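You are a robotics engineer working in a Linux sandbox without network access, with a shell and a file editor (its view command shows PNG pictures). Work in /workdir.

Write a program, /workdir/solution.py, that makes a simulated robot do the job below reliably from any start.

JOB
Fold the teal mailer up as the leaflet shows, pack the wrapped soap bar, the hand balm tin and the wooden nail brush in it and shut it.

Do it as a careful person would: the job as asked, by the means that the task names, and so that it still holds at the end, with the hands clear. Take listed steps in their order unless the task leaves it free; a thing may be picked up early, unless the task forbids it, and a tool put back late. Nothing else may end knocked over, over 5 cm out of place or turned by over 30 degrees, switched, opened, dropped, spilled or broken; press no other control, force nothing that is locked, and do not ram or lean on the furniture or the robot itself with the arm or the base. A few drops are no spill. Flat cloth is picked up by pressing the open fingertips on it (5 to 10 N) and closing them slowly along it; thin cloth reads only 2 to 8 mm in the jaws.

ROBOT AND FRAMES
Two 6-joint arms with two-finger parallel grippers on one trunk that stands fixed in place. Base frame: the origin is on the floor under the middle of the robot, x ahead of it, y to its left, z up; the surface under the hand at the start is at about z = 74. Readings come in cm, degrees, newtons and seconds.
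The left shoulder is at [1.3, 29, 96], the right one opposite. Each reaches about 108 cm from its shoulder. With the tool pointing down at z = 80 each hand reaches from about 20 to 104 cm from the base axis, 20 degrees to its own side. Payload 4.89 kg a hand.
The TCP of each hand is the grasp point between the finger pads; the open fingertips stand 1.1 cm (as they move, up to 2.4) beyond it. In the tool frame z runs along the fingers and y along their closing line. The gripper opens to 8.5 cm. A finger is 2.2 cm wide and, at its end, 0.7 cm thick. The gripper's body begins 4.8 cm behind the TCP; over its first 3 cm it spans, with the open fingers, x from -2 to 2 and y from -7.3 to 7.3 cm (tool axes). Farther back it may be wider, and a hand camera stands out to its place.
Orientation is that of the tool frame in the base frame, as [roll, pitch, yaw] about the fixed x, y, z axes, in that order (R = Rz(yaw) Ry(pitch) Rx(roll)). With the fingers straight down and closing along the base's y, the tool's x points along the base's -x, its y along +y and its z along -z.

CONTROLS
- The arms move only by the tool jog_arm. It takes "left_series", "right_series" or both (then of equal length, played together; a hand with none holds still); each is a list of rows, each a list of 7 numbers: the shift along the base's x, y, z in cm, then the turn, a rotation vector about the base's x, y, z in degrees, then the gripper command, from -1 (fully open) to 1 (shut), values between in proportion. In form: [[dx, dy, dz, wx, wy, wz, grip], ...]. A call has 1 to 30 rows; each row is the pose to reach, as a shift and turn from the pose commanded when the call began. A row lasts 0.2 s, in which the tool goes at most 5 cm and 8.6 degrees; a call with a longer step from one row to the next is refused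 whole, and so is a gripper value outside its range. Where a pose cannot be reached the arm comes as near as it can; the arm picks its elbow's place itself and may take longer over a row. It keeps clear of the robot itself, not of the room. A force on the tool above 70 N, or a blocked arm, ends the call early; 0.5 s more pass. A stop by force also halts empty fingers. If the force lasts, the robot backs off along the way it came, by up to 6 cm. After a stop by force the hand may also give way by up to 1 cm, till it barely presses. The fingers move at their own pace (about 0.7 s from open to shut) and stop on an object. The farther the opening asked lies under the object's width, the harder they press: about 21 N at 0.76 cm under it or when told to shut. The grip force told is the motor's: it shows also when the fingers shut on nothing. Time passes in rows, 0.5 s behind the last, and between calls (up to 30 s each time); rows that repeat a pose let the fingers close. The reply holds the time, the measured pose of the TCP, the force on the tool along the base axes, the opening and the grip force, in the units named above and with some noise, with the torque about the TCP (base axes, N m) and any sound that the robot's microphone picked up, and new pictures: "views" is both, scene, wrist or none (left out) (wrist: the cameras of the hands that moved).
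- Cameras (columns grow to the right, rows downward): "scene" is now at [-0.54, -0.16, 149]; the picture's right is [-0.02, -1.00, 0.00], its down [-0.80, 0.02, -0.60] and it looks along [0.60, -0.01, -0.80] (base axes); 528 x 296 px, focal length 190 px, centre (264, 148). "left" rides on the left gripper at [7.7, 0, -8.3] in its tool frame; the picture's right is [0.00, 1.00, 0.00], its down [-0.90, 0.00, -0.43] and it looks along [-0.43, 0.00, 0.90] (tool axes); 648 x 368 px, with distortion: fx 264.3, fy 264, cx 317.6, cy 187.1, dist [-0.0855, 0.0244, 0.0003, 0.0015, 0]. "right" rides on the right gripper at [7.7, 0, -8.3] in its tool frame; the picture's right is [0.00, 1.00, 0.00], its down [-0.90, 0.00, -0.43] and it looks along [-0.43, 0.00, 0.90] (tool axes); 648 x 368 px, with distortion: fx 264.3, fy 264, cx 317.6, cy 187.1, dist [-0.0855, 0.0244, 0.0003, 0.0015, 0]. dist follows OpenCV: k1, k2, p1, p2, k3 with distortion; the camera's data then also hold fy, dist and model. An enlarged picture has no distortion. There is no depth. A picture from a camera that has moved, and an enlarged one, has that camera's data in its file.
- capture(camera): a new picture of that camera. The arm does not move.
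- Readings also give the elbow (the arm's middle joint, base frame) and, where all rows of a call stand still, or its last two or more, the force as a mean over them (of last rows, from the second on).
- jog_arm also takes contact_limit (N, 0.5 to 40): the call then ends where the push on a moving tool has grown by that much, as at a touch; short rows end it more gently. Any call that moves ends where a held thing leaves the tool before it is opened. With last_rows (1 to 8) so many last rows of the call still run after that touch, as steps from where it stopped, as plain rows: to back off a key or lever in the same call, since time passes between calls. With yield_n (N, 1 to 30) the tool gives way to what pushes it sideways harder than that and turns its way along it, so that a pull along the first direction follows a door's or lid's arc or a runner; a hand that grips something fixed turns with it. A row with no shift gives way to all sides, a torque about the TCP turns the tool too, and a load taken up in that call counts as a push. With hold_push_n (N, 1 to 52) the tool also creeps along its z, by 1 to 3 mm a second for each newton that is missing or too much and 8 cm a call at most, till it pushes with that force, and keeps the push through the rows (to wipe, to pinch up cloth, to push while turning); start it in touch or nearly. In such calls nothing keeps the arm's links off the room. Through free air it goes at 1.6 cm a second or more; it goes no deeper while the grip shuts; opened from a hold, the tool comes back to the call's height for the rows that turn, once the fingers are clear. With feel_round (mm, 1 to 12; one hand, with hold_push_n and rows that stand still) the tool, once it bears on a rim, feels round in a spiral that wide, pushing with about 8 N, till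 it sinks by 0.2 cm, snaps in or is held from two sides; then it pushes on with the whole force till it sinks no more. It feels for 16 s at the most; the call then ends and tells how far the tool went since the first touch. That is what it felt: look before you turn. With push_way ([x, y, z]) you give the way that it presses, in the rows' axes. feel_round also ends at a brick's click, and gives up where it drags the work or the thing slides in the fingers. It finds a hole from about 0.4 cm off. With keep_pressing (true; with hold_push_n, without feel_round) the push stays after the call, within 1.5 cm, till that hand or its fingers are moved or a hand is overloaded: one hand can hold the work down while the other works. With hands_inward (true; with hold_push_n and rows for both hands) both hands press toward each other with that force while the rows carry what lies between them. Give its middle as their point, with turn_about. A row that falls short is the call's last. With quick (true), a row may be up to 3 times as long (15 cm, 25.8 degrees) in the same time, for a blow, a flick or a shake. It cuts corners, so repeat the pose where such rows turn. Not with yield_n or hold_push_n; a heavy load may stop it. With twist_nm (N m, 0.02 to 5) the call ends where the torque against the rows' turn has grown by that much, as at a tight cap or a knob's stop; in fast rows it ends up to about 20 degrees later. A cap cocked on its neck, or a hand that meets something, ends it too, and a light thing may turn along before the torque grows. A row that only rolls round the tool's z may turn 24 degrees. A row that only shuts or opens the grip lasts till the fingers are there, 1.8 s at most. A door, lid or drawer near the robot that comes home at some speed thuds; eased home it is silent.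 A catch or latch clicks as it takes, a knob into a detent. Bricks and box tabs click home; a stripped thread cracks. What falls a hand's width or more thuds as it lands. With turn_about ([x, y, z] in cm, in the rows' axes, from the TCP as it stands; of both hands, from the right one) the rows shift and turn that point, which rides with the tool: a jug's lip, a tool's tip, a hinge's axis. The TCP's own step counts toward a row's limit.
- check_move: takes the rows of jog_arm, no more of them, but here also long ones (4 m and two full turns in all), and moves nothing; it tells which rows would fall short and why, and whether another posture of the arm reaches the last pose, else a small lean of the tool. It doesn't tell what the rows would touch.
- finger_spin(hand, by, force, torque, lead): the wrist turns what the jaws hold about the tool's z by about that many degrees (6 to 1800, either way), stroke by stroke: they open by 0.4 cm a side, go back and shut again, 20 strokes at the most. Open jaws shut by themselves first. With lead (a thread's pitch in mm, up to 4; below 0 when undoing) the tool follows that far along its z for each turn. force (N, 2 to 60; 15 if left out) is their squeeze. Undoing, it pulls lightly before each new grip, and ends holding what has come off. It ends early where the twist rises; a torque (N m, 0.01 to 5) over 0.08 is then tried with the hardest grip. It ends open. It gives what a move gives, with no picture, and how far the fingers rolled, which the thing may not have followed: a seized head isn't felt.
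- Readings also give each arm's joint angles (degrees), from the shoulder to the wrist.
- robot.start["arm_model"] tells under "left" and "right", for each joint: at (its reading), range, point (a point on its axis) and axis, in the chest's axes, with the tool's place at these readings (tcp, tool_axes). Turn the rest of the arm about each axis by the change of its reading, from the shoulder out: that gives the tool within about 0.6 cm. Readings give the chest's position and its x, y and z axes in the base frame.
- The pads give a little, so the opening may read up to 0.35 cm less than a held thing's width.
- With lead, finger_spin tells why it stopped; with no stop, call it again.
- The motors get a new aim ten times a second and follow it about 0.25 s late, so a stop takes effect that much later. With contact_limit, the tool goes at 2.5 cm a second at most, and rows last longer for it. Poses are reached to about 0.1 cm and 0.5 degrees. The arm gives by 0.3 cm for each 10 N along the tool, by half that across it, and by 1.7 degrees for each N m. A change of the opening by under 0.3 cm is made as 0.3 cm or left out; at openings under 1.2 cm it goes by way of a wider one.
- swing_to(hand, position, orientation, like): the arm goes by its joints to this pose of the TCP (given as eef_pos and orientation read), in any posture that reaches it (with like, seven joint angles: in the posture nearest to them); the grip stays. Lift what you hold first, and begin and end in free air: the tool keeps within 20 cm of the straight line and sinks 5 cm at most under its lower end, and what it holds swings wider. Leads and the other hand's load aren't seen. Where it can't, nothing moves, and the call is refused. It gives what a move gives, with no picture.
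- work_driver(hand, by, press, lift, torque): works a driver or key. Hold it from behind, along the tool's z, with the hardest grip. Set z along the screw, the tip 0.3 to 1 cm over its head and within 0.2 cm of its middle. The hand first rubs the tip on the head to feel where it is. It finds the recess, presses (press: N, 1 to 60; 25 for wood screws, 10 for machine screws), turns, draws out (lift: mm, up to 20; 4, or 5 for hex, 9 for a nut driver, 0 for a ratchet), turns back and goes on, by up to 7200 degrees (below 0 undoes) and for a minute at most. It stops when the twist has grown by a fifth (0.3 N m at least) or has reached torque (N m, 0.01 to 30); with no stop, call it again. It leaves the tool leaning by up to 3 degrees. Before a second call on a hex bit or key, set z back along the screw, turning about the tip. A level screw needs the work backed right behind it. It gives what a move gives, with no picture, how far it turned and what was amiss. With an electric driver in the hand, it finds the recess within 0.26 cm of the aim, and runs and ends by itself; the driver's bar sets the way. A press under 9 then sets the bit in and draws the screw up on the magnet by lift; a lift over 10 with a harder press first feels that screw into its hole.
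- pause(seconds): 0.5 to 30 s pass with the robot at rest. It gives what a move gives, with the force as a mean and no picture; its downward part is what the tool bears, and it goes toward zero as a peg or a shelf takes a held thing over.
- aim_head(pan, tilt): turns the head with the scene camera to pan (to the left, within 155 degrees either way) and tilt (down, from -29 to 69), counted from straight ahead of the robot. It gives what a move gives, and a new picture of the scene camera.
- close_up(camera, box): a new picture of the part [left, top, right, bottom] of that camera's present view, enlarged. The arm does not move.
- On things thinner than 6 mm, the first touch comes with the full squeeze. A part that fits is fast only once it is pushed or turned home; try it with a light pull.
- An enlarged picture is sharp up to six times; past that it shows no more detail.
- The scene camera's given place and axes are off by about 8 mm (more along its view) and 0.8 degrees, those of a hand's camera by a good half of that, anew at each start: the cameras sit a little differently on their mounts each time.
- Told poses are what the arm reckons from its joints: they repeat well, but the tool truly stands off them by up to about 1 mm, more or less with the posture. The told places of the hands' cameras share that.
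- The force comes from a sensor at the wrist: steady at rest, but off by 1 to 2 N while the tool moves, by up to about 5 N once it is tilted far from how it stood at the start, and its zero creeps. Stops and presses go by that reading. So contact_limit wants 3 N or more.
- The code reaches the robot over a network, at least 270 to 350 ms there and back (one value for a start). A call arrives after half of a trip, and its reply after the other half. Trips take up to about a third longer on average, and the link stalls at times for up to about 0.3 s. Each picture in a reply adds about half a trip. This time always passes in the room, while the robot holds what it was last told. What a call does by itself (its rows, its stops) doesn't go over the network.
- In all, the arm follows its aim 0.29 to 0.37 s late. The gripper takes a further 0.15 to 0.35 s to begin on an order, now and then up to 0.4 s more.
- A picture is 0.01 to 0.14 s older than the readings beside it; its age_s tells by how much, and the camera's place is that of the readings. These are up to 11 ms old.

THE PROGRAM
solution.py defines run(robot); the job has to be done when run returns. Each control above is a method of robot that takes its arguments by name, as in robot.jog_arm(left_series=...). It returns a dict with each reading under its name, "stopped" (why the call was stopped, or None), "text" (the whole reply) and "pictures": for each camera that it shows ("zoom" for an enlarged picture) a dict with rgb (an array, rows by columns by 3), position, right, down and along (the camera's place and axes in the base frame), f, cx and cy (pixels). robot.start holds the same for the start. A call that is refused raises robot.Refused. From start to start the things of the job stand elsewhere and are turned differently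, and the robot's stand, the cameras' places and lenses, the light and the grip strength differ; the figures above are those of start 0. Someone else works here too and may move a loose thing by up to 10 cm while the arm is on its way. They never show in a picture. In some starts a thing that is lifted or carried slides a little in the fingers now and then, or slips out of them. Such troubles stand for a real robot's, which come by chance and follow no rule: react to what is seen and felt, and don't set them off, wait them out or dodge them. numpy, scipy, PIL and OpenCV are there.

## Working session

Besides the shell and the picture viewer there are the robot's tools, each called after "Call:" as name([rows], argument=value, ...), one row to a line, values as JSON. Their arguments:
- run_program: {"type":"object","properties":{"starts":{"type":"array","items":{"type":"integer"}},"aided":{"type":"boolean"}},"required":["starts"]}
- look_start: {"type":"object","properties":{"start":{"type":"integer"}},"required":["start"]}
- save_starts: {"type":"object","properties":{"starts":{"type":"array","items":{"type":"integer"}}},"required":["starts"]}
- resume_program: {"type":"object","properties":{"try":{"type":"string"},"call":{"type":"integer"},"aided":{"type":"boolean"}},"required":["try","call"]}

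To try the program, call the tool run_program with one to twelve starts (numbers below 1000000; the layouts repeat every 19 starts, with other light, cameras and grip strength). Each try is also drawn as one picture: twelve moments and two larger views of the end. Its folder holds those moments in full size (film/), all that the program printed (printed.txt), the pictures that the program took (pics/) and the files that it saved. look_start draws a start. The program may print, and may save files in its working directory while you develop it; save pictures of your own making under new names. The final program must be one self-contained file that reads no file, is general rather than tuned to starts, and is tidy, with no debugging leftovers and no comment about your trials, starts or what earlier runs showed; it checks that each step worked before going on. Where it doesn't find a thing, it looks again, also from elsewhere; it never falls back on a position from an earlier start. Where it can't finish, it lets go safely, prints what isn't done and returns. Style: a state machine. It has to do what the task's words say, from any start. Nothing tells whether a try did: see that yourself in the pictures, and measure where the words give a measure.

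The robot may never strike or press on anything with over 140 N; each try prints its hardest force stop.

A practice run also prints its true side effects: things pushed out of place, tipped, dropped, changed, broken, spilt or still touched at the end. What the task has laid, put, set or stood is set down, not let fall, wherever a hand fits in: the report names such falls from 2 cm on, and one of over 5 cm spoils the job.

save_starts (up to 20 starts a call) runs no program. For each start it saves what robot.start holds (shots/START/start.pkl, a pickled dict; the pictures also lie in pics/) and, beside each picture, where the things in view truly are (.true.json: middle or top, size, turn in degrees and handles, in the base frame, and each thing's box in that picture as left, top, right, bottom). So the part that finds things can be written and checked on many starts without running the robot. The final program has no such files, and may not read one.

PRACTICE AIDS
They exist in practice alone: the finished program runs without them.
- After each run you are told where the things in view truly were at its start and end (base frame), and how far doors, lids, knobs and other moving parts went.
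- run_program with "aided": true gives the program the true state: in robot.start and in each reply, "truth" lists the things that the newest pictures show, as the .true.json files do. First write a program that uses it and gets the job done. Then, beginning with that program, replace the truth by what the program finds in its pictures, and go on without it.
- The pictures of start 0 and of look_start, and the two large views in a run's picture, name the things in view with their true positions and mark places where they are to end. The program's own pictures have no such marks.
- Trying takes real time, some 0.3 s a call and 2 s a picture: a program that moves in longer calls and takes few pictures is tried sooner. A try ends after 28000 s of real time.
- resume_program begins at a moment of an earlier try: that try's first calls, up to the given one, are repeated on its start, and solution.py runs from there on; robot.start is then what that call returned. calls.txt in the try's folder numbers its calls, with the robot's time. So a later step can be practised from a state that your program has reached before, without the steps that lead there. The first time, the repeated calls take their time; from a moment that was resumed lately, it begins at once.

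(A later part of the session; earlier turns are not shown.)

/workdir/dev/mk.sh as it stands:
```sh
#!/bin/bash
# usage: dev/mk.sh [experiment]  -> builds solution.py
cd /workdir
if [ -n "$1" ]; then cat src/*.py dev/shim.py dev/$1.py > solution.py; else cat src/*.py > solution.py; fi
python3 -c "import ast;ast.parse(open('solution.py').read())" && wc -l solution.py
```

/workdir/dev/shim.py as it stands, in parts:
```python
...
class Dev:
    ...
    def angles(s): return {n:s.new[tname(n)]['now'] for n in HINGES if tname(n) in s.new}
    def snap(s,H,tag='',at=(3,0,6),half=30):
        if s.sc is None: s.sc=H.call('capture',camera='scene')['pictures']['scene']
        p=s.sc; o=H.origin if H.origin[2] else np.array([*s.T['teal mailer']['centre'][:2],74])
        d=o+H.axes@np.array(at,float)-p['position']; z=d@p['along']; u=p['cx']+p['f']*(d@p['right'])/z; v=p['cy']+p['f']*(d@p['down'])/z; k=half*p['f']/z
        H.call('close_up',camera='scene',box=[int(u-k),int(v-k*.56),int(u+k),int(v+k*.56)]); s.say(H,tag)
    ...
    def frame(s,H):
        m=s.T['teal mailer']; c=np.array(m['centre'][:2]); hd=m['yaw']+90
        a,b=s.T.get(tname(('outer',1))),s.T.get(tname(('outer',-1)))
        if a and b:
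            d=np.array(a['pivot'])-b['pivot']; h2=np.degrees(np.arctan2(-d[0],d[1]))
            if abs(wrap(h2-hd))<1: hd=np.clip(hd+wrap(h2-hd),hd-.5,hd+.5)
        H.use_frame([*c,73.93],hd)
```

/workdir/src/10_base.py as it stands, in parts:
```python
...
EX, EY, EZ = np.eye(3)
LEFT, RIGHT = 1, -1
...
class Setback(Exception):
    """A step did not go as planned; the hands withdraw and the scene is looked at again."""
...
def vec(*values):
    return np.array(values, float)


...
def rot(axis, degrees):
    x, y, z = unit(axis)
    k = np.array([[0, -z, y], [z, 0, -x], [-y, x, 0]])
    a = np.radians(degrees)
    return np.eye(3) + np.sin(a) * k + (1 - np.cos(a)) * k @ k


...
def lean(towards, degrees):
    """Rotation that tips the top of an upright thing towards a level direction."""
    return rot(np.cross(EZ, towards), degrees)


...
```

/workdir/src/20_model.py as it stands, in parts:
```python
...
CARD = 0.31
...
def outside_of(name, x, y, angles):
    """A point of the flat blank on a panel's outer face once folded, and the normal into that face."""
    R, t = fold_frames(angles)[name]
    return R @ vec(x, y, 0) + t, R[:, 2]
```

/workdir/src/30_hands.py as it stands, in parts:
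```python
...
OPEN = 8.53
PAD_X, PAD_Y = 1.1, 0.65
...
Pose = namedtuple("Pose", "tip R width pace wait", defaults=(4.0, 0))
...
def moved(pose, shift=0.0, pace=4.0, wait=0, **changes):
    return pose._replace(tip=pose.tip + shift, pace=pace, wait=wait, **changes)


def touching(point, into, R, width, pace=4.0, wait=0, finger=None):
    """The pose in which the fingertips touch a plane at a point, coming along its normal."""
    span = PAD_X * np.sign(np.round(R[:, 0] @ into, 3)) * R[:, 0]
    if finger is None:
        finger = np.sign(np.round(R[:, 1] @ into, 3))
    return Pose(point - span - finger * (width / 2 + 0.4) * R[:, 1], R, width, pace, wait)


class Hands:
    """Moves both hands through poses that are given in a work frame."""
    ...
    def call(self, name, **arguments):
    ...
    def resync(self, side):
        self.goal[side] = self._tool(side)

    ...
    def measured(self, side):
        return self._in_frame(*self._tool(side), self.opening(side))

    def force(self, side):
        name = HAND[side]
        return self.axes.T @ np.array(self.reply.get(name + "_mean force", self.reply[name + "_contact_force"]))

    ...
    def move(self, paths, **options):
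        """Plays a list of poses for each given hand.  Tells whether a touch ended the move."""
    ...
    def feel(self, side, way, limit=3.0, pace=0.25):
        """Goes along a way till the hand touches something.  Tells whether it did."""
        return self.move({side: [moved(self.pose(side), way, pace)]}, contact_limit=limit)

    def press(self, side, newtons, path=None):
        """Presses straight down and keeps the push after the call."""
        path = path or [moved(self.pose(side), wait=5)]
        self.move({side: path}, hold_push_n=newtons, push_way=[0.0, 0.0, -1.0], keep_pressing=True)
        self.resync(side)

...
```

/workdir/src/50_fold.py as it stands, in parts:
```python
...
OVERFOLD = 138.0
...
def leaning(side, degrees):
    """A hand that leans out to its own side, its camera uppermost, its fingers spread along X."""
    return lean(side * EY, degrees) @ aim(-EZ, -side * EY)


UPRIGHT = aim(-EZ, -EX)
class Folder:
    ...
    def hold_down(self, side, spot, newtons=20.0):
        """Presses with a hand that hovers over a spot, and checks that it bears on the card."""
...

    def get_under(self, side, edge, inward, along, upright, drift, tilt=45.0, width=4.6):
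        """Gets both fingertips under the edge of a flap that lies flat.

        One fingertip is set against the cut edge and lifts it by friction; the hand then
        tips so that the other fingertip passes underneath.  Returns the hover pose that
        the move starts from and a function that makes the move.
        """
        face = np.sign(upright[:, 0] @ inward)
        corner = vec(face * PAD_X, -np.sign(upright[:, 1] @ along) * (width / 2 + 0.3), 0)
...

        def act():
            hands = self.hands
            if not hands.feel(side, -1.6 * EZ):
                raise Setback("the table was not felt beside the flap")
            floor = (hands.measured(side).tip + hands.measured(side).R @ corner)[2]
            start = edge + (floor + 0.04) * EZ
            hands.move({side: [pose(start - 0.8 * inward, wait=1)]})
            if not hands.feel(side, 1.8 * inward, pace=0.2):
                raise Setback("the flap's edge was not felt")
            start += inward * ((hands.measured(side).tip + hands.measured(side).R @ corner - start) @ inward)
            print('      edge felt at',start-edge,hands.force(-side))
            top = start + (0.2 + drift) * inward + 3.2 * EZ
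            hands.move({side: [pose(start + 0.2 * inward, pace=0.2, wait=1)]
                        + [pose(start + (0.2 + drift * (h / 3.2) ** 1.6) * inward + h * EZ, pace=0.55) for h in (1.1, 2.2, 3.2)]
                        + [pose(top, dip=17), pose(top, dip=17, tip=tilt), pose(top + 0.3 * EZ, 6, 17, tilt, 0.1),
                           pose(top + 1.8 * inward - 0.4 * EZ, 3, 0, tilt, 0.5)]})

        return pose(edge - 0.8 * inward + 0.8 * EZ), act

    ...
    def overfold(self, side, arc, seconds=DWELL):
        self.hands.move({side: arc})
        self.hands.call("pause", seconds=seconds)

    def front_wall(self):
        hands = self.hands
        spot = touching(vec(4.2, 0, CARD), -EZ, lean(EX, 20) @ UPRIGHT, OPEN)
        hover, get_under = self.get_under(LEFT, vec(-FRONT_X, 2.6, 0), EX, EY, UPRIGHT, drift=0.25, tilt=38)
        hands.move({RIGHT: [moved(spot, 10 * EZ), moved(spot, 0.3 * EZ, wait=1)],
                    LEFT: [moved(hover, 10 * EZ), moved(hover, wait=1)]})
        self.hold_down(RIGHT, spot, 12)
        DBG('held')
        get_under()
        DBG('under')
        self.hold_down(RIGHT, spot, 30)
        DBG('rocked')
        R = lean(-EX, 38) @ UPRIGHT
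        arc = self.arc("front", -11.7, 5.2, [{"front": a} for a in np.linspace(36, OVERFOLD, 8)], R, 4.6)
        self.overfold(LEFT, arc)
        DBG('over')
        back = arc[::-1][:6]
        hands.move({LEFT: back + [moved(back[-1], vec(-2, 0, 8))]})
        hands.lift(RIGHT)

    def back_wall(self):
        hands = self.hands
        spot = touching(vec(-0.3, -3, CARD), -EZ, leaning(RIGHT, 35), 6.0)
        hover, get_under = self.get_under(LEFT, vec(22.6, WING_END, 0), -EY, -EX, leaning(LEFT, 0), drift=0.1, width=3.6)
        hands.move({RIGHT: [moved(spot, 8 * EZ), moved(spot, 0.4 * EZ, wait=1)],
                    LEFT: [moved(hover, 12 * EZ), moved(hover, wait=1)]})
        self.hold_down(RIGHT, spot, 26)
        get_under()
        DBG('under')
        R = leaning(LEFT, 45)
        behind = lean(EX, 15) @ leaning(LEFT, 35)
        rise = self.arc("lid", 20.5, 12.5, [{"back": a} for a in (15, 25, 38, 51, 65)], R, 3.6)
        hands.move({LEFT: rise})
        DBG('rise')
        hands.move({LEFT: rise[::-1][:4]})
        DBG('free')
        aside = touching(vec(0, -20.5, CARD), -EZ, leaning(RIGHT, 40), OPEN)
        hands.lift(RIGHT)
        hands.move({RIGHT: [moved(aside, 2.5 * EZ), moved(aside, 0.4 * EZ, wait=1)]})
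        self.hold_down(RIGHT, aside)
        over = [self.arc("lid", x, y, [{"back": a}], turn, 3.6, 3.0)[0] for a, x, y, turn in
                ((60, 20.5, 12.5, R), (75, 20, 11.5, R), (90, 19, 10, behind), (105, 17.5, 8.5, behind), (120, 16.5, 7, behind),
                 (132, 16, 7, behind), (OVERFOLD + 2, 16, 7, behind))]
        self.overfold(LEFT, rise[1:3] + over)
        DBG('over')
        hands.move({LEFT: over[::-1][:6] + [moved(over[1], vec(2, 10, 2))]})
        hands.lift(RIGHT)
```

Call:
run_program(starts=[12], aided=true)

```text
start 12: the program crashed; ended at 68 s after 30 calls; force stops 0; side effects: none; picture: runs/021_start12/film.png
truly, at the start (base frame, cm): teal mailer middle [53.2, 3.0, 74.1], turned -87.0 degrees; wrapped soap bar middle [43.5, 34.6, 75.0], turned -22.0 degrees; teal mailer inside top [53.6, 3.0, 74.3], turned -87.0 degrees; hand balm tin middle [64.5, -27.9, 74.9], turned 95.0 degrees; wooden nail brush middle [45.6, -28.2, 75.0], turned -145.0 degrees; teal mailer left inner wall middle [52.1, 24.2, 74.1], turned to 0.0 degrees (shut 90.0, open 0.0); teal mailer left wall top middle [52.2, 20.7, 74.1], turned to 0.0 degrees (shut 90.0, open 0.0); teal mailer left back ear middle [62.2, 17.0, 74.1], turned to 0.0 degrees (shut 90.0, open 0.0); teal mailer left outer wall middle [52.4, 17.1, 74.1], turned to 0.0 degrees (shut 90.0, open 0.0); teal mailer left lid wing middle [72.3, 16.2, 74.1], turned to 0.0 degrees (shut 90.0, open 0.0); teal mailer left front ear middle [42.7, 16.0, 74.1], turned to -0.0 degrees (shut 90.0, open 0.0); teal mailer right inner wall middle [54.3, -18.2, 74.1], turned to 0.0 degrees (shut 90.0, open 0.0); leaflet middle [87.0, -32.5, 87.3], turned -94.0 degrees;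 teal mailer right wall top middle [54.1, -14.7, 74.1], turned to 0.0 degrees (shut 90.0, open 0.0); teal mailer back wall middle [63.1, 3.5, 74.1], turned to -0.0 degrees (shut 90.0, open 0.0); teal mailer right outer wall middle [53.9, -11.1, 74.1], turned to 0.0 degrees (shut 90.0, open 0.0)
truly, at the end (base frame, cm): teal mailer middle [53.3, 3.0, 74.1], turned -87.0 degrees; wrapped soap bar middle [43.5, 34.6, 75.0], turned -22.0 degrees; teal mailer inside top [53.7, 3.0, 74.3], turned -87.0 degrees; wooden nail brush middle [45.6, -28.2, 75.0], turned -145.0 degrees; teal mailer left lid wing middle [72.5, 16.1, 74.2], turned to -0.0 degrees (shut 90.0, open 0.0); teal mailer front wall middle [43.5, 2.5, 74.2], turned to 0.6 degrees (shut 90.0, open 0.0); teal mailer back wall middle [63.3, 3.5, 74.2], turned to 0.0 degrees (shut 90.0, open 0.0); teal mailer right outer wall middle [54.0, -11.1, 74.2], turned to 0.0 degrees (shut 90.0, open 0.0); teal mailer left back ear middle [62.4, 17.0, 74.2], turned to 0.0 degrees (shut 90.0, open 0.0); teal mailer right front ear middle [44.2, -10.9, 74.2], turned to 0.0 degrees (shut 90.0, open 0.0); teal mailer right back ear middle [63.8, -10.0, 74.2], turned to 0.0 degrees (shut 90.0, open 0.0); teal mailer right wall top middle [54.2, -14.6, 74.2], turned to -0.0 degrees (shut 90.0, open 0.0); teal mailer lid middle [73.0, 4.0, 74.2], turned to -0.0 degrees (shut 90.0, open 0.0); teal mailer left outer wall middle [52.7, 17.1, 74.2], turned to 0.0 degrees (shut 90.0, open 0.0); teal mailer tuck flap middle [82.3, 4.5, 74.1], turned to 0.0 degrees (shut 90.0, open 0.0); teal mailer right inner wall middle [54.4, -18.2, 74.2], turned to -0.0 degrees (shut 90.0, open 0.0)
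truly, parts that move: teal mailer left inner wall turns from 90 (shut) to 0 (open) degrees: 0 at the start, 0 to 0 on the way, -0 at the end; teal mailer left wall top turns from 90 (shut) to 0 (open) degrees: 0 at the start, 0 to 0 on the way, -0 at the end; teal mailer left back ear turns from 90 (shut) to 0 (open) degrees: 0 at the start, 0 to 0 on the way, 0 at the end; teal mailer left outer wall turns from 90 (shut) to 0 (open) degrees: 0 at the start, 0 to 0 on the way, 0 at the end; teal mailer left lid wing turns from 90 (shut) to 0 (open) degrees: 0 at the start, 0 to 0 on the way, -0 at the end; teal mailer left front ear turns from 90 (shut) to 0 (open) degrees: -0 at the start, -0 to -0 on the way, 0 at the end; teal mailer right inner wall turns from 90 (shut) to 0 (open) degrees: 0 at the start, 0 to 0 on the way, -0 at the end; teal mailer right wall top turns from 90 (shut) to 0 (open) degrees: 0 at the start, 0 to 0 on the way, -0 at the end
[1 t=0]  L [59.2 27.8 98.8] F[0. 0. 0.] w8.5 R [ 59.4 -35.3 101.1] F[0. 0. 0.] w8.5
        [53.2, 3.0, 74.1] -87.0 0
      hold -0.0518745183911733 [-4.6  -4.73 10.47]
[4 t=7] held L [-15.3   5.1   0.8] F[0. 0. 0.] w4.5 R [ 3.2 -0.   0.6] F[-5. -5. 10.] w8.5
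        [53.2, 3.0, 74.1] -87.0 0
      edge felt at [0.07 0.   0.09] [-1.26 -2.83 11.5 ]
[9 t=20] under L [-11.6   5.2   2.2] F[-1.  0.  3.] w4.5 R [3.3 0.  0.6] F[-1. -3. 11.] w8.5
        [53.3, 3.0, 74.1] -87.0 0
      hold -0.10510508780605221 [-4.12 -4.63 26.8 ]
[11 t=23] rocked L [-11.6   5.2   2.3] F[-1. -0.  3.] w4.5 R [3.3 0.1 0.6] F[-4. -5. 27.] w8.5
        [53.3, 3.0, 74.1] -87.0 0
[14 t=30] over L [-3.9  5.2  3. ] F[-1. -0.  3.] w4.5 R [3.3 0.1 0.6] F[-5. -4. 29.] w8.5
        [53.3, 3.0, 74.1] -87.0 0
[17 t=37] front done L [-11.8   5.2  11.9] F[-2. -0.  3.] w4.5 R [ 3.1 -0.1  1.8] F[-1. -3. -3.] w8.5
        [53.3, 3.0, 74.1] -87.0 0
      hold -0.05784218820467513 [-2.5  -1.71 18.36]
      edge felt at [0.   0.01 0.12] [-2.92 -2.26 25.1 ]
[25 t=59] under L [20.3 14.   2. ] F[-0.  1. -1.] w3.6 R [-0.2 -2.1  0.9] F[-3. -2. 26.] w6.2
        [53.3, 3.0, 74.1] -87.0 0
[27 t=62] rise L [14.7 13.5 11.6] F[ 1. -1. -0.] w3.6 R [-0.2 -2.1  0.9] F[-2. -2. 25.] w6.2
        [53.3, 3.0, 74.1] -87.0 0
[29 t=65] free L [21.3 13.4  4.8] F[-0. -0. -0.] w3.6 R [-0.2 -2.1  0.9] F[-3. -2. 25.] w6.2
        [53.3, 3.0, 74.1] -87.0 0
      # 30 STOP stopped in row 4 (right hand): the held thing left the tool; the commanded pose is now the measured one
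Traceback (most recent call last):
  File "solution.py", line 435, in run
    F.back_wall(); DBG('back done')
    ~~~~~~~~~~~^^
  File "solution.py", line 383, in back_wall
    hands.lift(RIGHT)
    ~~~~~~~~~~^^^^^^^
  File "solution.py", line 268, in lift
    self.move({side: [moved(self.pose(side), height * EZ, 1.0, 1)]})
    ~~~~~~~~~^^^^^^^^^^^^^^^^^^^^^^^^^^^^^^^^^^^^^^^^^^^^^^^^^^^^^^^
  File "solution.py", line 252, in move
    raise Setback(f"a move ended early: {stopped or 'out of reach'}")
<run_path>.Setback: a move ended early: stopped in row 4 (right hand): the held thing left the tool; the commanded pose is now the measured one
```

```bash
cd /workdir; cat > dev/x2.py <<'EOF'
def run(robot):
    D=Dev(robot); H=Hands(D); D.snap(H); D.frame(H)
    side=LEFT; inward=EX; along=EY; upright=UPRIGHT; width=4.6
    corner = vec(-PAD_X, -np.sign(upright[:, 1] @ along) * (width / 2 + 0.3), 0)
    hand_of = np.sign(np.cross(EZ, along) @ inward)
    def pose(point, yaw=-6.0, dip=0.0, tip=0.0, pace=4.0, wait=0):
        R = lean(-inward, tip) @ rot(np.cross(EZ, along), dip) @ rot(EZ, hand_of * yaw) @ upright
        return Pose(point - R @ corner, R, width, pace, wait)
    def st(tag):
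        m=H.measured(side); a=D.angles(); b=D.new.get('teal mailer')
        print(tag,m.tip+m.R@corner,H.force(side),'R',H.measured(-side).tip,H.force(-side),a.get('front'),a.get('back'),b and (b['centre'],b['tilt']))
    m=H.measured(side); start=m.tip+m.R@corner; st('start')
    for d,h in ((0.1,0),(0.2,0),(0.21,0.3),(0.23,0.7),(0.26,1.2),(0.32,2),(0.45,3.2)):
        H.move({side:[pose(start+d*inward+h*EZ,pace=0.4,wait=2)]},views='scene'); st((d,h))
EOF
dev/mk.sh x2
```

```text
443 solution.py
```

Call:
resume_program(try="021_start12", call=7, aided=true)

```text
start 12: the program ran to its end; ended at 29 s after 9 calls; force stops 0; side effects: gift box is still touched; picture: runs/022_start12/film.png
truly, at the start (base frame, cm): teal mailer middle [53.2, 3.0, 74.1], turned -87.0 degrees; wrapped soap bar middle [43.5, 34.6, 75.0], turned -22.0 degrees; teal mailer inside top [53.6, 3.0, 74.3], turned -87.0 degrees; hand balm tin middle [64.5, -27.9, 74.9], turned 95.0 degrees; wooden nail brush middle [45.6, -28.2, 75.0], turned -145.0 degrees; teal mailer left inner wall middle [52.1, 24.2, 74.1], turned to 0.0 degrees (shut 90.0, open 0.0); teal mailer left wall top middle [52.2, 20.7, 74.1], turned to 0.0 degrees (shut 90.0, open 0.0); teal mailer left back ear middle [62.2, 17.0, 74.1], turned to 0.0 degrees (shut 90.0, open 0.0); teal mailer left outer wall middle [52.4, 17.1, 74.1], turned to 0.0 degrees (shut 90.0, open 0.0); teal mailer left lid wing middle [72.3, 16.2, 74.1], turned to 0.0 degrees (shut 90.0, open 0.0); teal mailer left front ear middle [42.7, 16.0, 74.1], turned to -0.0 degrees (shut 90.0, open 0.0); teal mailer right inner wall middle [54.3, -18.2, 74.1], turned to 0.0 degrees (shut 90.0, open 0.0); leaflet middle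 [87.0, -32.5, 87.3], turned -94.0 degrees; teal mailer right wall top middle [54.1, -14.7, 74.1], turned to 0.0 degrees (shut 90.0, open 0.0); teal mailer back wall middle [63.1, 3.5, 74.1], turned to -0.0 degrees (shut 90.0, open 0.0); teal mailer right outer wall middle [53.9, -11.1, 74.1], turned to 0.0 degrees (shut 90.0, open 0.0)
truly, at the end (base frame, cm): teal mailer middle [53.3, 3.0, 74.1], turned -87.0 degrees; wrapped soap bar middle [43.5, 34.6, 75.0], turned -22.0 degrees; teal mailer inside top [53.7, 3.1, 74.3], turned -87.0 degrees; wooden nail brush middle [45.6, -28.2, 75.0], turned -145.0 degrees; teal mailer back wall middle [63.2, 3.5, 74.1], turned to 0.0 degrees (shut 90.0, open 0.0); teal mailer front wall middle [43.5, 2.5, 74.2], turned to 0.7 degrees (shut 90.0, open 0.0); teal mailer left front ear middle [42.9, 16.0, 74.2], turned to 0.0 degrees (shut 90.0, open 0.0); teal mailer right outer wall middle [54.0, -11.0, 74.1], turned to 0.0 degrees (shut 90.0, open 0.0); teal mailer left outer wall middle [52.6, 17.1, 74.2], turned to 0.0 degrees (shut 90.0, open 0.0); teal mailer right back ear middle [63.8, -9.9, 74.2], turned to 0.0 degrees (shut 90.0, open 0.0); teal mailer left back ear middle [62.4, 17.0, 74.2], turned to 0.0 degrees (shut 90.0, open 0.0); teal mailer lid middle [73.0, 4.0, 74.1], turned to -0.0 degrees (shut 90.0, open 0.0); teal mailer right wall top middle [54.2, -14.6, 74.2], turned to -0.0 degrees (shut 90.0, open 0.0); teal mailer left wall top middle [52.4, 20.7, 74.2], turned to -0.0 degrees (shut 90.0, open 0.0); teal mailer right front ear middle [44.3, -10.9, 74.2], turned to 0.0 degrees (shut 90.0, open 0.0); teal mailer right lid wing middle [73.7, -8.1, 74.2], turned to 0.0 degrees (shut 90.0, open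 0.0)
truly, parts that move: teal mailer left inner wall turns from 90 (shut) to 0 (open) degrees: 0 at the start, 0 to 0 on the way, 0 at the end; teal mailer left wall top turns from 90 (shut) to 0 (open) degrees: 0 at the start, 0 to 0 on the way, -0 at the end; teal mailer left back ear turns from 90 (shut) to 0 (open) degrees: 0 at the start, 0 to 0 on the way, 0 at the end; teal mailer left outer wall turns from 90 (shut) to 0 (open) degrees: 0 at the start, 0 to 0 on the way, 0 at the end; teal mailer left lid wing turns from 90 (shut) to 0 (open) degrees: 0 at the start, 0 to 0 on the way, 0 at the end; teal mailer left front ear turns from 90 (shut) to 0 (open) degrees: -0 at the start, -0 to -0 on the way, 0 at the end; teal mailer right inner wall turns from 90 (shut) to 0 (open) degrees: 0 at the start, 0 to 0 on the way, 0 at the end; teal mailer right wall top turns from 90 (shut) to 0 (open) degrees: 0 at the start, 0 to 0 on the way, -0 at the end
[2 t=13]  L [38.5  7.3 74.1] F[ 0.  0. -0.] w4.5 R [56.5  3.2 74.5] F[-1. -3. 12.] w8.5
        [53.3, 3.0, 74.1] -87.0 0
start [-13.15   2.58   0.11] [ 0.02  0.4  -0.2 ] R [3.18 0.08 0.61] [-1.25 -2.84 11.5 ] 0.0 0.0 ([53.3, 3.0, 74.1], 0)
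(0.1, 0) [-13.07   2.57   0.08] [-1.05  0.11  0.17] R [3.18 0.06 0.6 ] [-1.36 -3.1  11.53] 0.0 0.0 ([53.3, 3.0, 74.1], 0)
(0.2, 0) [-13.06   2.57   0.09] [-2.38  0.1  -0.31] R [3.18 0.06 0.6 ] [-1.22 -3.15 11.45] 0.0 0.0 ([53.3, 3.0, 74.1], 0)
(0.21, 0.3) [-13.05   2.55   0.33] [-2.44 -0.37 -1.1 ] R [3.18 0.06 0.6 ] [-1.19 -3.14 11.43] 2.4 0.0 ([53.3, 3.0, 74.1], 0)
(0.23, 0.7) [-12.92   2.59   0.79] [-1.2  -0.01 -1.01] R [3.18 0.06 0.6 ] [-1.23 -3.2  11.52] 0.7 0.0 ([53.3, 3.0, 74.1], 0)
(0.26, 1.2) [-12.87   2.59   1.3 ] [-0.34  0.17 -0.26] R [3.18 0.06 0.6 ] [-1.26 -3.21 11.51] 0.7 0.0 ([53.3, 3.0, 74.1], 0)
(0.32, 2) [-12.85   2.57   2.09] [ 0.24  0.05 -0.56] R [3.18 0.06 0.6 ] [-1.2  -3.23 11.49] 0.7 0.0 ([53.3, 3.0, 74.1], 0)
(0.45, 3.2) [-12.71   2.57   3.26] [-0.51  0.35 -0.24] R [3.18 0.06 0.6 ] [-1.24 -3.25 11.46] 0.7 0.0 ([53.3, 3.0, 74.1], 0)
```

```bash
cd /workdir; cat > dev/x2.py <<'EOF'
def run(robot):
    D=Dev(robot); H=Hands(D); D.snap(H); D.frame(H)
    side=LEFT; inward=EX; along=EY; upright=UPRIGHT; width=4.6; H.width[side]=4.6
    corner = vec(-PAD_X, -np.sign(upright[:, 1] @ along) * (width / 2 + 0.3), 0)
    hand_of = np.sign(np.cross(EZ, along) @ inward)
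    def pose(point, yaw=-6.0, dip=0.0, tip=0.0, pace=4.0, wait=0):
        R = lean(-inward, tip) @ rot(np.cross(EZ, along), dip) @ rot(EZ, hand_of * yaw) @ upright
        return Pose(point - R @ corner, R, width, pace, wait)
    def st(tag):
        m=H.measured(side); a=D.angles(); b=D.new.get('teal mailer')
        print(tag,m.tip+m.R@corner,H.force(side),'R',H.measured(-side).tip,H.force(-side),a.get('front'),a.get('back'),b and (b['centre'],b['tilt']))
    m=H.measured(side); start=m.tip+m.R@corner; st('start')
    H.move({side:[pose(start-0.08*EZ+0.3*inward,wait=6)]},hold_push_n=6,push_way=list(map(float,H.axes@inward)),keep_pressing=True); st('push'); print(H.reply['text'][-300:])
    H.resync(side); m=H.measured(side); start=m.tip+m.R@corner
    for d,h in ((0,0),(0.01,0.3),(0.03,0.7),(0.06,1.2),(0.12,2),(0.25,3.2)):
        H.move({side:[pose(start+d*inward+h*EZ,pace=0.4,wait=2)]},views='scene'); st((d,h))
    top=start+0.25*inward+3.2*EZ
    for p in (pose(top, dip=17), pose(top, dip=17, tip=38), pose(top + 0.3 * EZ, 6, 17, 38, 0.1),pose(top + 1.8 * inward - 0.4 * EZ, 3, 0, 38, 0.5)):
        H.move({side:[p._replace(wait=2)]},views='both'); st('-')
EOF
dev/mk.sh x2
```

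```text
448 solution.py
```

Call:
resume_program(try="021_start12", call=6, aided=true)

```text
start 12: the program ran to its end; ended at 39 s after 13 calls; force stops 0; side effects: gift box is still touched; picture: runs/023_start12/film.png
truly, at the start (base frame, cm): teal mailer middle [53.2, 3.0, 74.1], turned -87.0 degrees; wrapped soap bar middle [43.5, 34.6, 75.0], turned -22.0 degrees; teal mailer inside top [53.6, 3.0, 74.3], turned -87.0 degrees; hand balm tin middle [64.5, -27.9, 74.9], turned 95.0 degrees; wooden nail brush middle [45.6, -28.2, 75.0], turned -145.0 degrees; teal mailer left inner wall middle [52.1, 24.2, 74.1], turned to 0.0 degrees (shut 90.0, open 0.0); teal mailer left wall top middle [52.2, 20.7, 74.1], turned to 0.0 degrees (shut 90.0, open 0.0); teal mailer left back ear middle [62.2, 17.0, 74.1], turned to 0.0 degrees (shut 90.0, open 0.0); teal mailer left outer wall middle [52.4, 17.1, 74.1], turned to 0.0 degrees (shut 90.0, open 0.0); teal mailer left lid wing middle [72.3, 16.2, 74.1], turned to 0.0 degrees (shut 90.0, open 0.0); teal mailer left front ear middle [42.7, 16.0, 74.1], turned to -0.0 degrees (shut 90.0, open 0.0); teal mailer right inner wall middle [54.3, -18.2, 74.1], turned to 0.0 degrees (shut 90.0, open 0.0); leaflet middle [87.0, -32.5, 87.3], turned -94.0 degrees; teal mailer right wall top middle [54.1, -14.7, 74.1], turned to 0.0 degrees (shut 90.0, open 0.0); teal mailer back wall middle [63.1, 3.5, 74.1], turned to -0.0 degrees (shut 90.0, open 0.0); teal mailer right outer wall middle [53.9, -11.1, 74.1], turned to 0.0 degrees (shut 90.0, open 0.0)
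truly, at the end (base frame, cm): teal mailer middle [53.3, 3.0, 74.1], turned -87.0 degrees; teal mailer inside top [53.7, 3.1, 74.3], turned -87.0 degrees; hand balm tin middle [64.5, -27.9, 74.9], turned 95.0 degrees; wooden nail brush middle [45.6, -28.2, 75.0], turned -145.0 degrees; teal mailer back wall middle [63.2, 3.5, 74.1], turned to 0.0 degrees (shut 90.0, open 0.0); teal mailer front wall middle [43.4, 2.6, 74.2], turned to 0.5 degrees (shut 90.0, open 0.0); teal mailer left front ear middle [42.9, 16.0, 74.2], turned to 0.0 degrees (shut 90.0, open 0.0); teal mailer right outer wall middle [54.0, -11.0, 74.1], turned to 0.0 degrees (shut 90.0, open 0.0); teal mailer left outer wall middle [52.6, 17.1, 74.1], turned to 0.0 degrees (shut 90.0, open 0.0); teal mailer right back ear middle [63.7, -9.9, 74.2], turned to 0.0 degrees (shut 90.0, open 0.0); teal mailer left back ear middle [62.4, 17.0, 74.2], turned to 0.0 degrees (shut 90.0, open 0.0); teal mailer lid middle [72.9, 4.0, 74.1], turned to -0.0 degrees (shut 90.0, open 0.0); teal mailer right wall top middle [54.2, -14.6, 74.2], turned to -0.0 degrees (shut 90.0, open 0.0); teal mailer left wall top middle [52.4, 20.7, 74.2], turned to -0.0 degrees (shut 90.0, open 0.0); teal mailer right front ear middle [44.2, -10.9, 74.2], turned to 0.0 degrees (shut 90.0, open 0.0); teal mailer right lid wing middle [73.7, -8.1, 74.2], turned to 0.0 degrees (shut 90.0, open 0.0)
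truly, parts that move: teal mailer left inner wall turns from 90 (shut) to 0 (open) degrees: 0 at the start, 0 to 0 on the way, 0 at the end; teal mailer left wall top turns from 90 (shut) to 0 (open) degrees: 0 at the start, 0 to 0 on the way, -0 at the end; teal mailer left back ear turns from 90 (shut) to 0 (open) degrees: 0 at the start, 0 to 0 on the way, 0 at the end; teal mailer left outer wall turns from 90 (shut) to 0 (open) degrees: 0 at the start, 0 to 0 on the way, 0 at the end; teal mailer left lid wing turns from 90 (shut) to 0 (open) degrees: 0 at the start, 0 to 0 on the way, 0 at the end; teal mailer left front ear turns from 90 (shut) to 0 (open) degrees: -0 at the start, -0 to -0 on the way, 0 at the end; teal mailer right inner wall turns from 90 (shut) to 0 (open) degrees: 0 at the start, 0 to 0 on the way, 0 at the end; teal mailer right wall top turns from 90 (shut) to 0 (open) degrees: 0 at the start, 0 to 0 on the way, -0 at the end
[2 t=11]  L [37.7  7.2 74. ] F[0. 0. 0.] w4.5 R [56.3  3.2 74.6] F[-5. -5. 11.] w8.5
        [53.2, 3.0, 74.1] -87.0 0
start [-13.93   2.58   0.08] [0.22 0.29 0.2 ] R [3.15 0.04 0.62] [-4.88 -4.84 11.2 ] -0.0 0.0 ([53.2, 3.0, 74.1], 0)
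push [-13.06   2.62   0.06] [-2.37  0.22  2.95] R [3.19 0.06 0.62] [-4.23 -4.64 11.29] -0.0 0.0 ([53.2, 3.0, 74.1], 0)
ht_joint angles: [27.4, 48.6, 0.0, 76.6, 107.1, 82.0, 23.1]
right_elbow: [34.0, -26.69, 124.11]
left joints allow a turn about the tool's z of: [210.0, -130.0]
chest position: [-0.04, 0.0, 96.0]
chest axes: [[1.0, 0.0, 0.0004], [0.0, 1.0, 0.0001], [-0.0004, -0.0001, 1.0]]
head pan, tilt: [4.4, 54.0]
(0, 0) [-13.03   2.62   0.06] [-5.04  0.1   3.66] R [3.25 0.03 0.62] [-2.13 -2.85 12.31] -0.0 0.0 ([53.2, 3.0, 74.1], 0)
(0.01, 0.3) [-13.     2.65   0.17] [-4.1  -0.54 -0.88] R [3.27 0.03 0.62] [-1.55 -2.74 12.35] 1.0 0.0 ([53.3, 3.0, 74.1], 0)
(0.03, 0.7) [-12.96   2.67   0.62] [-3.08 -0.16 -1.82] R [3.29 0.03 0.62] [-1.21 -2.82 12.36] 4.2 0.0 ([53.3, 3.0, 74.2], 0)
(0.06, 1.2) [-12.8    2.55   1.16] [-0.29  0.18 -0.48] R [3.29 0.03 0.62] [-1.27 -2.83 12.44] 0.5 0.0 ([53.3, 3.0, 74.1], 0)
(0.12, 2) [-12.72   2.58   1.99] [ 0.14  0.18 -0.05] R [3.29 0.03 0.62] [-1.29 -2.88 12.39] 0.5 0.0 ([53.3, 3.0, 74.1], 0)
(0.25, 3.2) [-12.65   2.57   3.21] [ 0.16  0.11 -0.44] R [3.29 0.03 0.62] [-1.26 -2.92 12.4 ] 0.5 0.0 ([53.3, 3.0, 74.1], 0)
- [-12.62   2.61   3.16] [0.11 0.01 0.02] R [3.29 0.03 0.62] [-1.34 -3.17 12.47] 0.5 0.0 ([53.3, 3.0, 74.1], 0)
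- [-12.63   2.61   3.15] [-0.52 -0.28  3.94] R [3.29 0.03 0.62] [-1.14 -2.85 12.43] 0.5 0.0 ([53.3, 3.0, 74.1], 0)
- [-12.61   2.6    3.5 ] [-1.   -0.82  2.71] R [3.29 0.03 0.62] [-1.21 -2.89 12.39] 0.5 0.0 ([53.3, 3.0, 74.1], 0)
- [-10.81   2.62   2.83] [-0.9  -0.16  2.73] R [3.29 0.03 0.62] [-1.02 -2.86 12.34] 0.5 0.0 ([53.3, 3.0, 74.1], 0)
```

```bash
cd /workdir
python3 - <<'EOF'
s=open('src/30_hands.py').read()
a=s.index('    def press(')
s=s[:a]+'''    def press(self, side, newtons, way=-EZ, rows=5):
        """Presses along a way and keeps the push after the call."""
        self.move({side: [moved(self.pose(side), wait=rows)]}, hold_push_n=newtons, keep_pressing=True,
                  push_way=[float(v) for v in self.axes @ way])
        self.resync(side)

    def lift(self, side, height=2.5):
        """Ends a press."""
        self.resync(side)
        above = moved(self.pose(side), height * EZ, 1.0, 1)
        try:
            self.move({side: [above]})
        except Setback:
            self.move({side: [above]})
        self.resync(side)

'''
open('src/30_hands.py','w').write(s)
s=open('src/50_fold.py').read()
a=s.index('        def act():'); b=s.index('        return pose(edge - 0.8')
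s=s[:a]+'''        def corner_now():
            now = self.hands.measured(side)
            return now.tip + now.R @ corner

        def act():
            hands = self.hands
            if not hands.feel(side, -1.6 * EZ):
                raise Setback("the table was not felt beside the flap")
            hands.move({side: [pose(edge - 0.25 * inward + corner_now()[2] * EZ, pace=0.3)]})
            hands.press(side, 6.5, inward, 6)
            start = corner_now()
            print('      edge felt at',start-edge,hands.force(side),hands.force(-side))
            if abs((start - edge) @ inward) > 0.9:
                raise Setback("the flap's edge was not felt")
            rise = [start + 0.1 * inward + drift * (h / 3.2) ** 1.5 + h * EZ for h in (0.5, 1.3, 2.2, 3.2)]
            top = rise[-1]
            hands.move({side: [pose(point, pace=0.5) for point in rise]
                        + [pose(top, dip=17), pose(top, dip=17, tip=tilt), pose(top + 0.3 * EZ, 6, 17, tilt, 0.1),
                           pose(top + 1.8 * inward - 0.4 * EZ, 3, 0, tilt, 0.5)]})

'''+s[b:]
s=s.replace("drift=0.25, tilt=38","drift=0.4 * EX, tilt=38").replace("drift=0.1, width=3.6","drift=vec(-0.15, -0.2, 0), width=3.6")
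s=s.replace('''        spot = touching(vec(4.2, 0, CARD), -EZ, lean(EX, 20) @ UPRIGHT, OPEN)
''','''        behind, spot = (touching(vec(x, 0, CARD), -EZ, lean(EX, 20) @ UPRIGHT, OPEN) for x in (9.0, 3.2))
''')
s=s.replace('''        hands.move({RIGHT: [moved(spot, 10 * EZ), moved(spot, 0.3 * EZ, wait=1)],
                    LEFT: [moved(hover, 10 * EZ), moved(hover, wait=1)]})
        self.hold_down(RIGHT, spot, 12)
''','''        hands.move({RIGHT: [moved(behind, 10 * EZ), moved(behind, 0.3 * EZ, wait=1)],
                    LEFT: [moved(hover, 10 * EZ), moved(hover, wait=1)]})
        self.hold_down(RIGHT, behind, 24)
''')
s=s.replace('''        self.hold_down(RIGHT, spot, 30)
        DBG('rocked')''','''        hands.lift(RIGHT, 1.8)
        hands.move({RIGHT: [moved(spot, 1.8 * EZ), moved(spot, 0.2 * EZ, 0.5)]})
        self.hold_down(RIGHT, spot, 26)
        DBG('rocked')''')
open('src/50_fold.py','w').write(s)
EOF
dev/mk.sh x1
```

```text
444 solution.py
```

Call:
run_program(starts=[12], aided=true)

```text
start 12: the program ran to its end; ended at 93 s after 40 calls; force stops 0; side effects: none; picture: runs/024_start12/film.png
truly, at the start (base frame, cm): teal mailer middle [53.2, 3.0, 74.1], turned -87.0 degrees; wrapped soap bar middle [43.5, 34.6, 75.0], turned -22.0 degrees; teal mailer inside top [53.6, 3.0, 74.3], turned -87.0 degrees; hand balm tin middle [64.5, -27.9, 74.9], turned 95.0 degrees; wooden nail brush middle [45.6, -28.2, 75.0], turned -145.0 degrees; teal mailer left inner wall middle [52.1, 24.2, 74.1], turned to 0.0 degrees (shut 90.0, open 0.0); teal mailer left wall top middle [52.2, 20.7, 74.1], turned to 0.0 degrees (shut 90.0, open 0.0); teal mailer left back ear middle [62.2, 17.0, 74.1], turned to 0.0 degrees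 (shut 90.0, open 0.0); teal mailer left outer wall middle [52.4, 17.1, 74.1], turned to 0.0 degrees (shut 90.0, open 0.0); teal mailer left lid wing middle [72.3, 16.2, 74.1], turned to 0.0 degrees (shut 90.0, open 0.0); teal mailer left front ear middle [42.7, 16.0, 74.1], turned to -0.0 degrees (shut 90.0, open 0.0); teal mailer right inner wall middle [54.3, -18.2, 74.1], turned to 0.0 degrees (shut 90.0, open 0.0); leaflet middle [87.0, -32.5, 87.3], turned -94.0 degrees; teal mailer right wall top middle [54.1, -14.7, 74.1], turned to 0.0 degrees (shut 90.0, open 0.0); teal mailer back wall middle [63.1, 3.5, 74.1], turned to -0.0 degrees (shut 90.0, open 0.0); teal mailer right outer wall middle [53.9, -11.1, 74.1], turned to 0.0 degrees (shut 90.0, open 0.0)
truly, at the end (base frame, cm): teal mailer middle [53.9, 3.1, 74.2], turned -89.0 degrees; wrapped soap bar middle [43.5, 34.6, 75.0], turned -22.0 degrees; teal mailer inside top [54.3, 3.1, 74.3], turned -89.0 degrees; wooden nail brush middle [45.6, -28.2, 75.0], turned -145.0 degrees; teal mailer right inner wall middle [54.5, -18.1, 74.2], turned to 0.2 degrees (shut 90.0, open 0.0); teal mailer right wall top middle [54.4, -14.6, 74.2], turned to -0.1 degrees (shut 90.0, open 0.0); teal mailer right outer wall middle [54.3, -11.0, 74.2], turned to 0.0 degrees (shut 90.0, open 0.0); teal mailer right front ear middle [46.8, -10.6, 77.2], turned to -0.0 degrees (shut 90.0, open 0.0); teal mailer right back ear middle [64.0, -10.1, 74.2], turned to 0.0 degrees (shut 90.0, open 0.0); teal mailer left back ear middle [63.3, 16.8, 74.2], turned to 0.0 degrees (shut 90.0, open 0.0); teal mailer left lid wing middle [73.4, 15.7, 74.2], turned to 0.7 degrees (shut 90.0, open 0.0); teal mailer left inner wall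 middle [53.4, 24.3, 74.2], turned to -0.0 degrees (shut 90.0, open 0.0); teal mailer right lid wing middle [74.0, -8.5, 74.2], turned to 0.0 degrees (shut 90.0, open 0.0); teal mailer front wall middle [46.5, 2.9, 77.3], turned to 75.8 degrees (shut 90.0, open 0.0); teal mailer left wall top middle [53.5, 20.8, 74.2], turned to -0.0 degrees (shut 90.0, open 0.0); teal mailer back wall middle [63.8, 3.4, 74.2], turned to 0.0 degrees (shut 90.0, open 0.0)
truly, parts that move: teal mailer left inner wall turns from 90 (shut) to 0 (open) degrees: 0 at the start, 0 to 0 on the way, -0 at the end; teal mailer left wall top turns from 90 (shut) to 0 (open) degrees: 0 at the start, 0 to 0 on the way, -0 at the end; teal mailer left back ear turns from 90 (shut) to 0 (open) degrees: 0 at the start, 0 to 0 on the way, 0 at the end; teal mailer left outer wall turns from 90 (shut) to 0 (open) degrees: 0 at the start, 0 to 2.3 on the way, 0.1 at the end; teal mailer left lid wing turns from 90 (shut) to 0 (open) degrees: 0 at the start, 0 to 0.7 on the way, 0.7 at the end; teal mailer left front ear turns from 90 (shut) to 0 (open) degrees: -0 at the start, -0 to -0 on the way, -0 at the end; teal mailer right inner wall turns from 90 (shut) to 0 (open) degrees: 0 at the start, 0 to 0.2 on the way, 0.2 at the end; teal mailer right wall top turns from 90 (shut) to 0 (open) degrees: 0 at the start, -0.1 to 0 on the way, -0.1 at the end
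[1 t=0]  L [59.2 27.8 98.8] F[0. 0. 0.] w8.5 R [ 59.4 -35.3 101.1] F[0. 0. 0.] w8.5
        [53.2, 3.0, 74.1] -87.0 0
      hold -0.08382328958703056 [-6.55 -5.22 17.86]
[4 t=7] held L [-15.3   5.1   0.8] F[0. 0. 0.] w4.5 R [ 8.  -0.1  0.6] F[-7. -5. 18.] w8.5
        [53.2, 3.0, 74.2] -87.0 0
      edge felt at [0.07 0.01 0.05] [-3.83  0.42  1.01] [-7.26 -5.29 23.89]
[9 t=20] under L [-11.3   5.3   2.1] F[-3.  1.  2.] w4.5 R [8.3 0.  0.6] F[ 1. -4. 24.] w8.5
       front=5 back=13 outerL=2 outerR=2 [53.7, 3.1, 75.7] -87.0 13
      hold -0.02187451839117216 [-5.16 -3.34 18.61]
[13 t=27] rocked L [-11.2   5.3   2.1] F[-3.  0. -2.] w4.5 R [2.2 0.  0.7] F[-5. -3. 19.] w8.5
       front=36 outerL=1 outerR=1 [53.8, 3.2, 74.2] -88.0 0
[16 t=34] over L [-3.6  5.1  3.2] F[-4. -1.  6.] w4.5 R [2.3 0.  0.6] F[-5. -3. 24.] w8.5
       front=132 [53.8, 3.2, 74.1] -88.0 0
[19 t=41] front done L [-11.5   5.2  11.9] F[-0. -0.  3.] w4.5 R [ 2.1 -0.1  1.9] F[-1. -3. -3.] w8.5
       front=76 [53.8, 3.2, 74.1] -88.0 0
      hold -0.04375260775926049 [-0.61 -1.65 18.32]
      edge felt at [ 0.09 -0.    0.03] [-0.03  3.94  0.25] [-0.75 -1.89 26.08]
[26 t=62] under L [20.3 13.6  2.2] F[ 0. -0. -1.] w3.6 R [-0.1 -2.1  0.9] F[ 1. -3. 26.] w6.2
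       front=76 wingL=1 [53.9, 3.1, 74.1] -89.0 0
[28 t=66] rise L [14.8 13.  11.8] F[ 1.  0. -1.] w3.6 R [-0.1 -2.1  0.9] F[ 1. -3. 26.] w6.2
       front=76 wingL=1 [53.9, 3.1, 74.1] -89.0 0
[30 t=69] free L [21.5 13.   5.1] F[-0. -0. -1.] w3.6 R [-0.1 -2.1  0.9] F[-0. -3. 26.] w6.2
       front=76 tuck=1 wingL=1 [53.9, 3.1, 74.1] -89.0 0
      # 31 STOP stopped in row 4 (right hand): the held thing left the tool; the commanded pose is now the measured one
      hold -0.058326764624986316 [-2.63 -0.15 15.92]
[37 t=86] over L [1.9 5.8 6.3] F[ 1.  0. -1.] w3.6 R [  0.  -19.6   1. ] F[-4.  0. 21.] w8.5
       front=76 [53.9, 3.1, 74.2] -89.0 0
[40 t=92] back done L [14.5 22.  14.2] F[ 0. -1. -1.] w3.6 R [  0.  -19.5   2.7] F[ 1. -2. -2.] w8.5
       front=76 wingL=1 [53.9, 3.1, 74.2] -89.0 0
```

```bash
cd /workdir; python3 - <<'EOF'
s=open('src/30_hands.py').read()
s=s.replace('''    def press(self, side, newtons, way=-EZ, rows=5):
        """Presses along a way and keeps the push after the call."""
        self.move({side: [moved(self.pose(side), wait=rows)]}, hold_push_n=newtons, keep_pressing=True,
                  push_way=[float(v) for v in self.axes @ way])
''','''    def press(self, side, newtons, way=-EZ, rows=5, then=()):
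        """Presses along a way, also through some further poses, and keeps the push after the call."""
        self.move({side: [moved(self.pose(side), wait=rows), *then]}, hold_push_n=newtons, keep_pressing=True,
                  push_way=[float(v) for v in self.axes @ way])
''')
open('src/30_hands.py','w').write(s)
s=open('src/50_fold.py').read()
a=s.index('            hands.press(side, 6.5, inward, 6)'); b=s.index('        return pose(edge - 0.8')
s=s[:a]+'''            hands.press(side, push, inward, 7)
            start = corner_now()
            print('      edge felt at',start-edge,hands.force(side),hands.force(-side))
            if abs((start - edge) @ inward) > 1.2:
                raise Setback("the flap's edge was not felt")
            rise = [start + drift * (h / 3.2) ** 1.5 + h * EZ for h in (0.5, 1.3, 2.2, 3.2)]
            hands.press(side, push, inward, 1, [pose(point, pace=0.4) for point in rise])
            top = corner_now()
            print('      top at',top-edge,hands.force(side),hands.force(-side))
            if abs((top - rise[-1]) @ inward) > 1.0:
                raise Setback("the flap slipped off the fingertip")
            hands.move({side: [pose(top, dip=17), pose(top, dip=17, tip=tilt), pose(top + 0.3 * EZ, 6, 17, tilt, 0.1),
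                               pose(top + 1.8 * inward - 0.4 * EZ, 3, 0, tilt, 0.5)]})

'''+s[b:]
s=s.replace("tilt=45.0, width=4.6):","push=6.5, tilt=45.0, width=4.6):")
s=s.replace("drift=0.4 * EX, tilt=38","drift=0.25 * EX, tilt=38").replace("drift=vec(-0.15, -0.2, 0), width=3.6","drift=vec(-0.15, -0.1, 0), push=6.0, width=3.6")
s=s.replace("spot = touching(vec(-0.3, -3, CARD), -EZ, leaning(RIGHT, 35), 6.0)","spot = touching(vec(0.8, -3, CARD), -EZ, leaning(RIGHT, 35), OPEN)").replace("self.hold_down(RIGHT, spot, 26)\n        get_under()","self.hold_down(RIGHT, spot, 34)\n        get_under()")
s=s.replace("(15, 25, 38, 51, 65)","(15, 25, 38, 50)").replace("rise[::-1][:4]","rise[::-1]")
s=s.replace("        self.overfold(LEFT, arc)\n        DBG('over')\n        back =","        hands.move({LEFT: arc})\n        hands.press(LEFT, 10, outside_of(\"front\", 0, 0, {\"front\": OVERFOLD})[1], 14)\n        DBG('over')\n        back =")
open('src/50_fold.py','w').write(s)
EOF
dev/mk.sh x1
```

```text
448 solution.py
```

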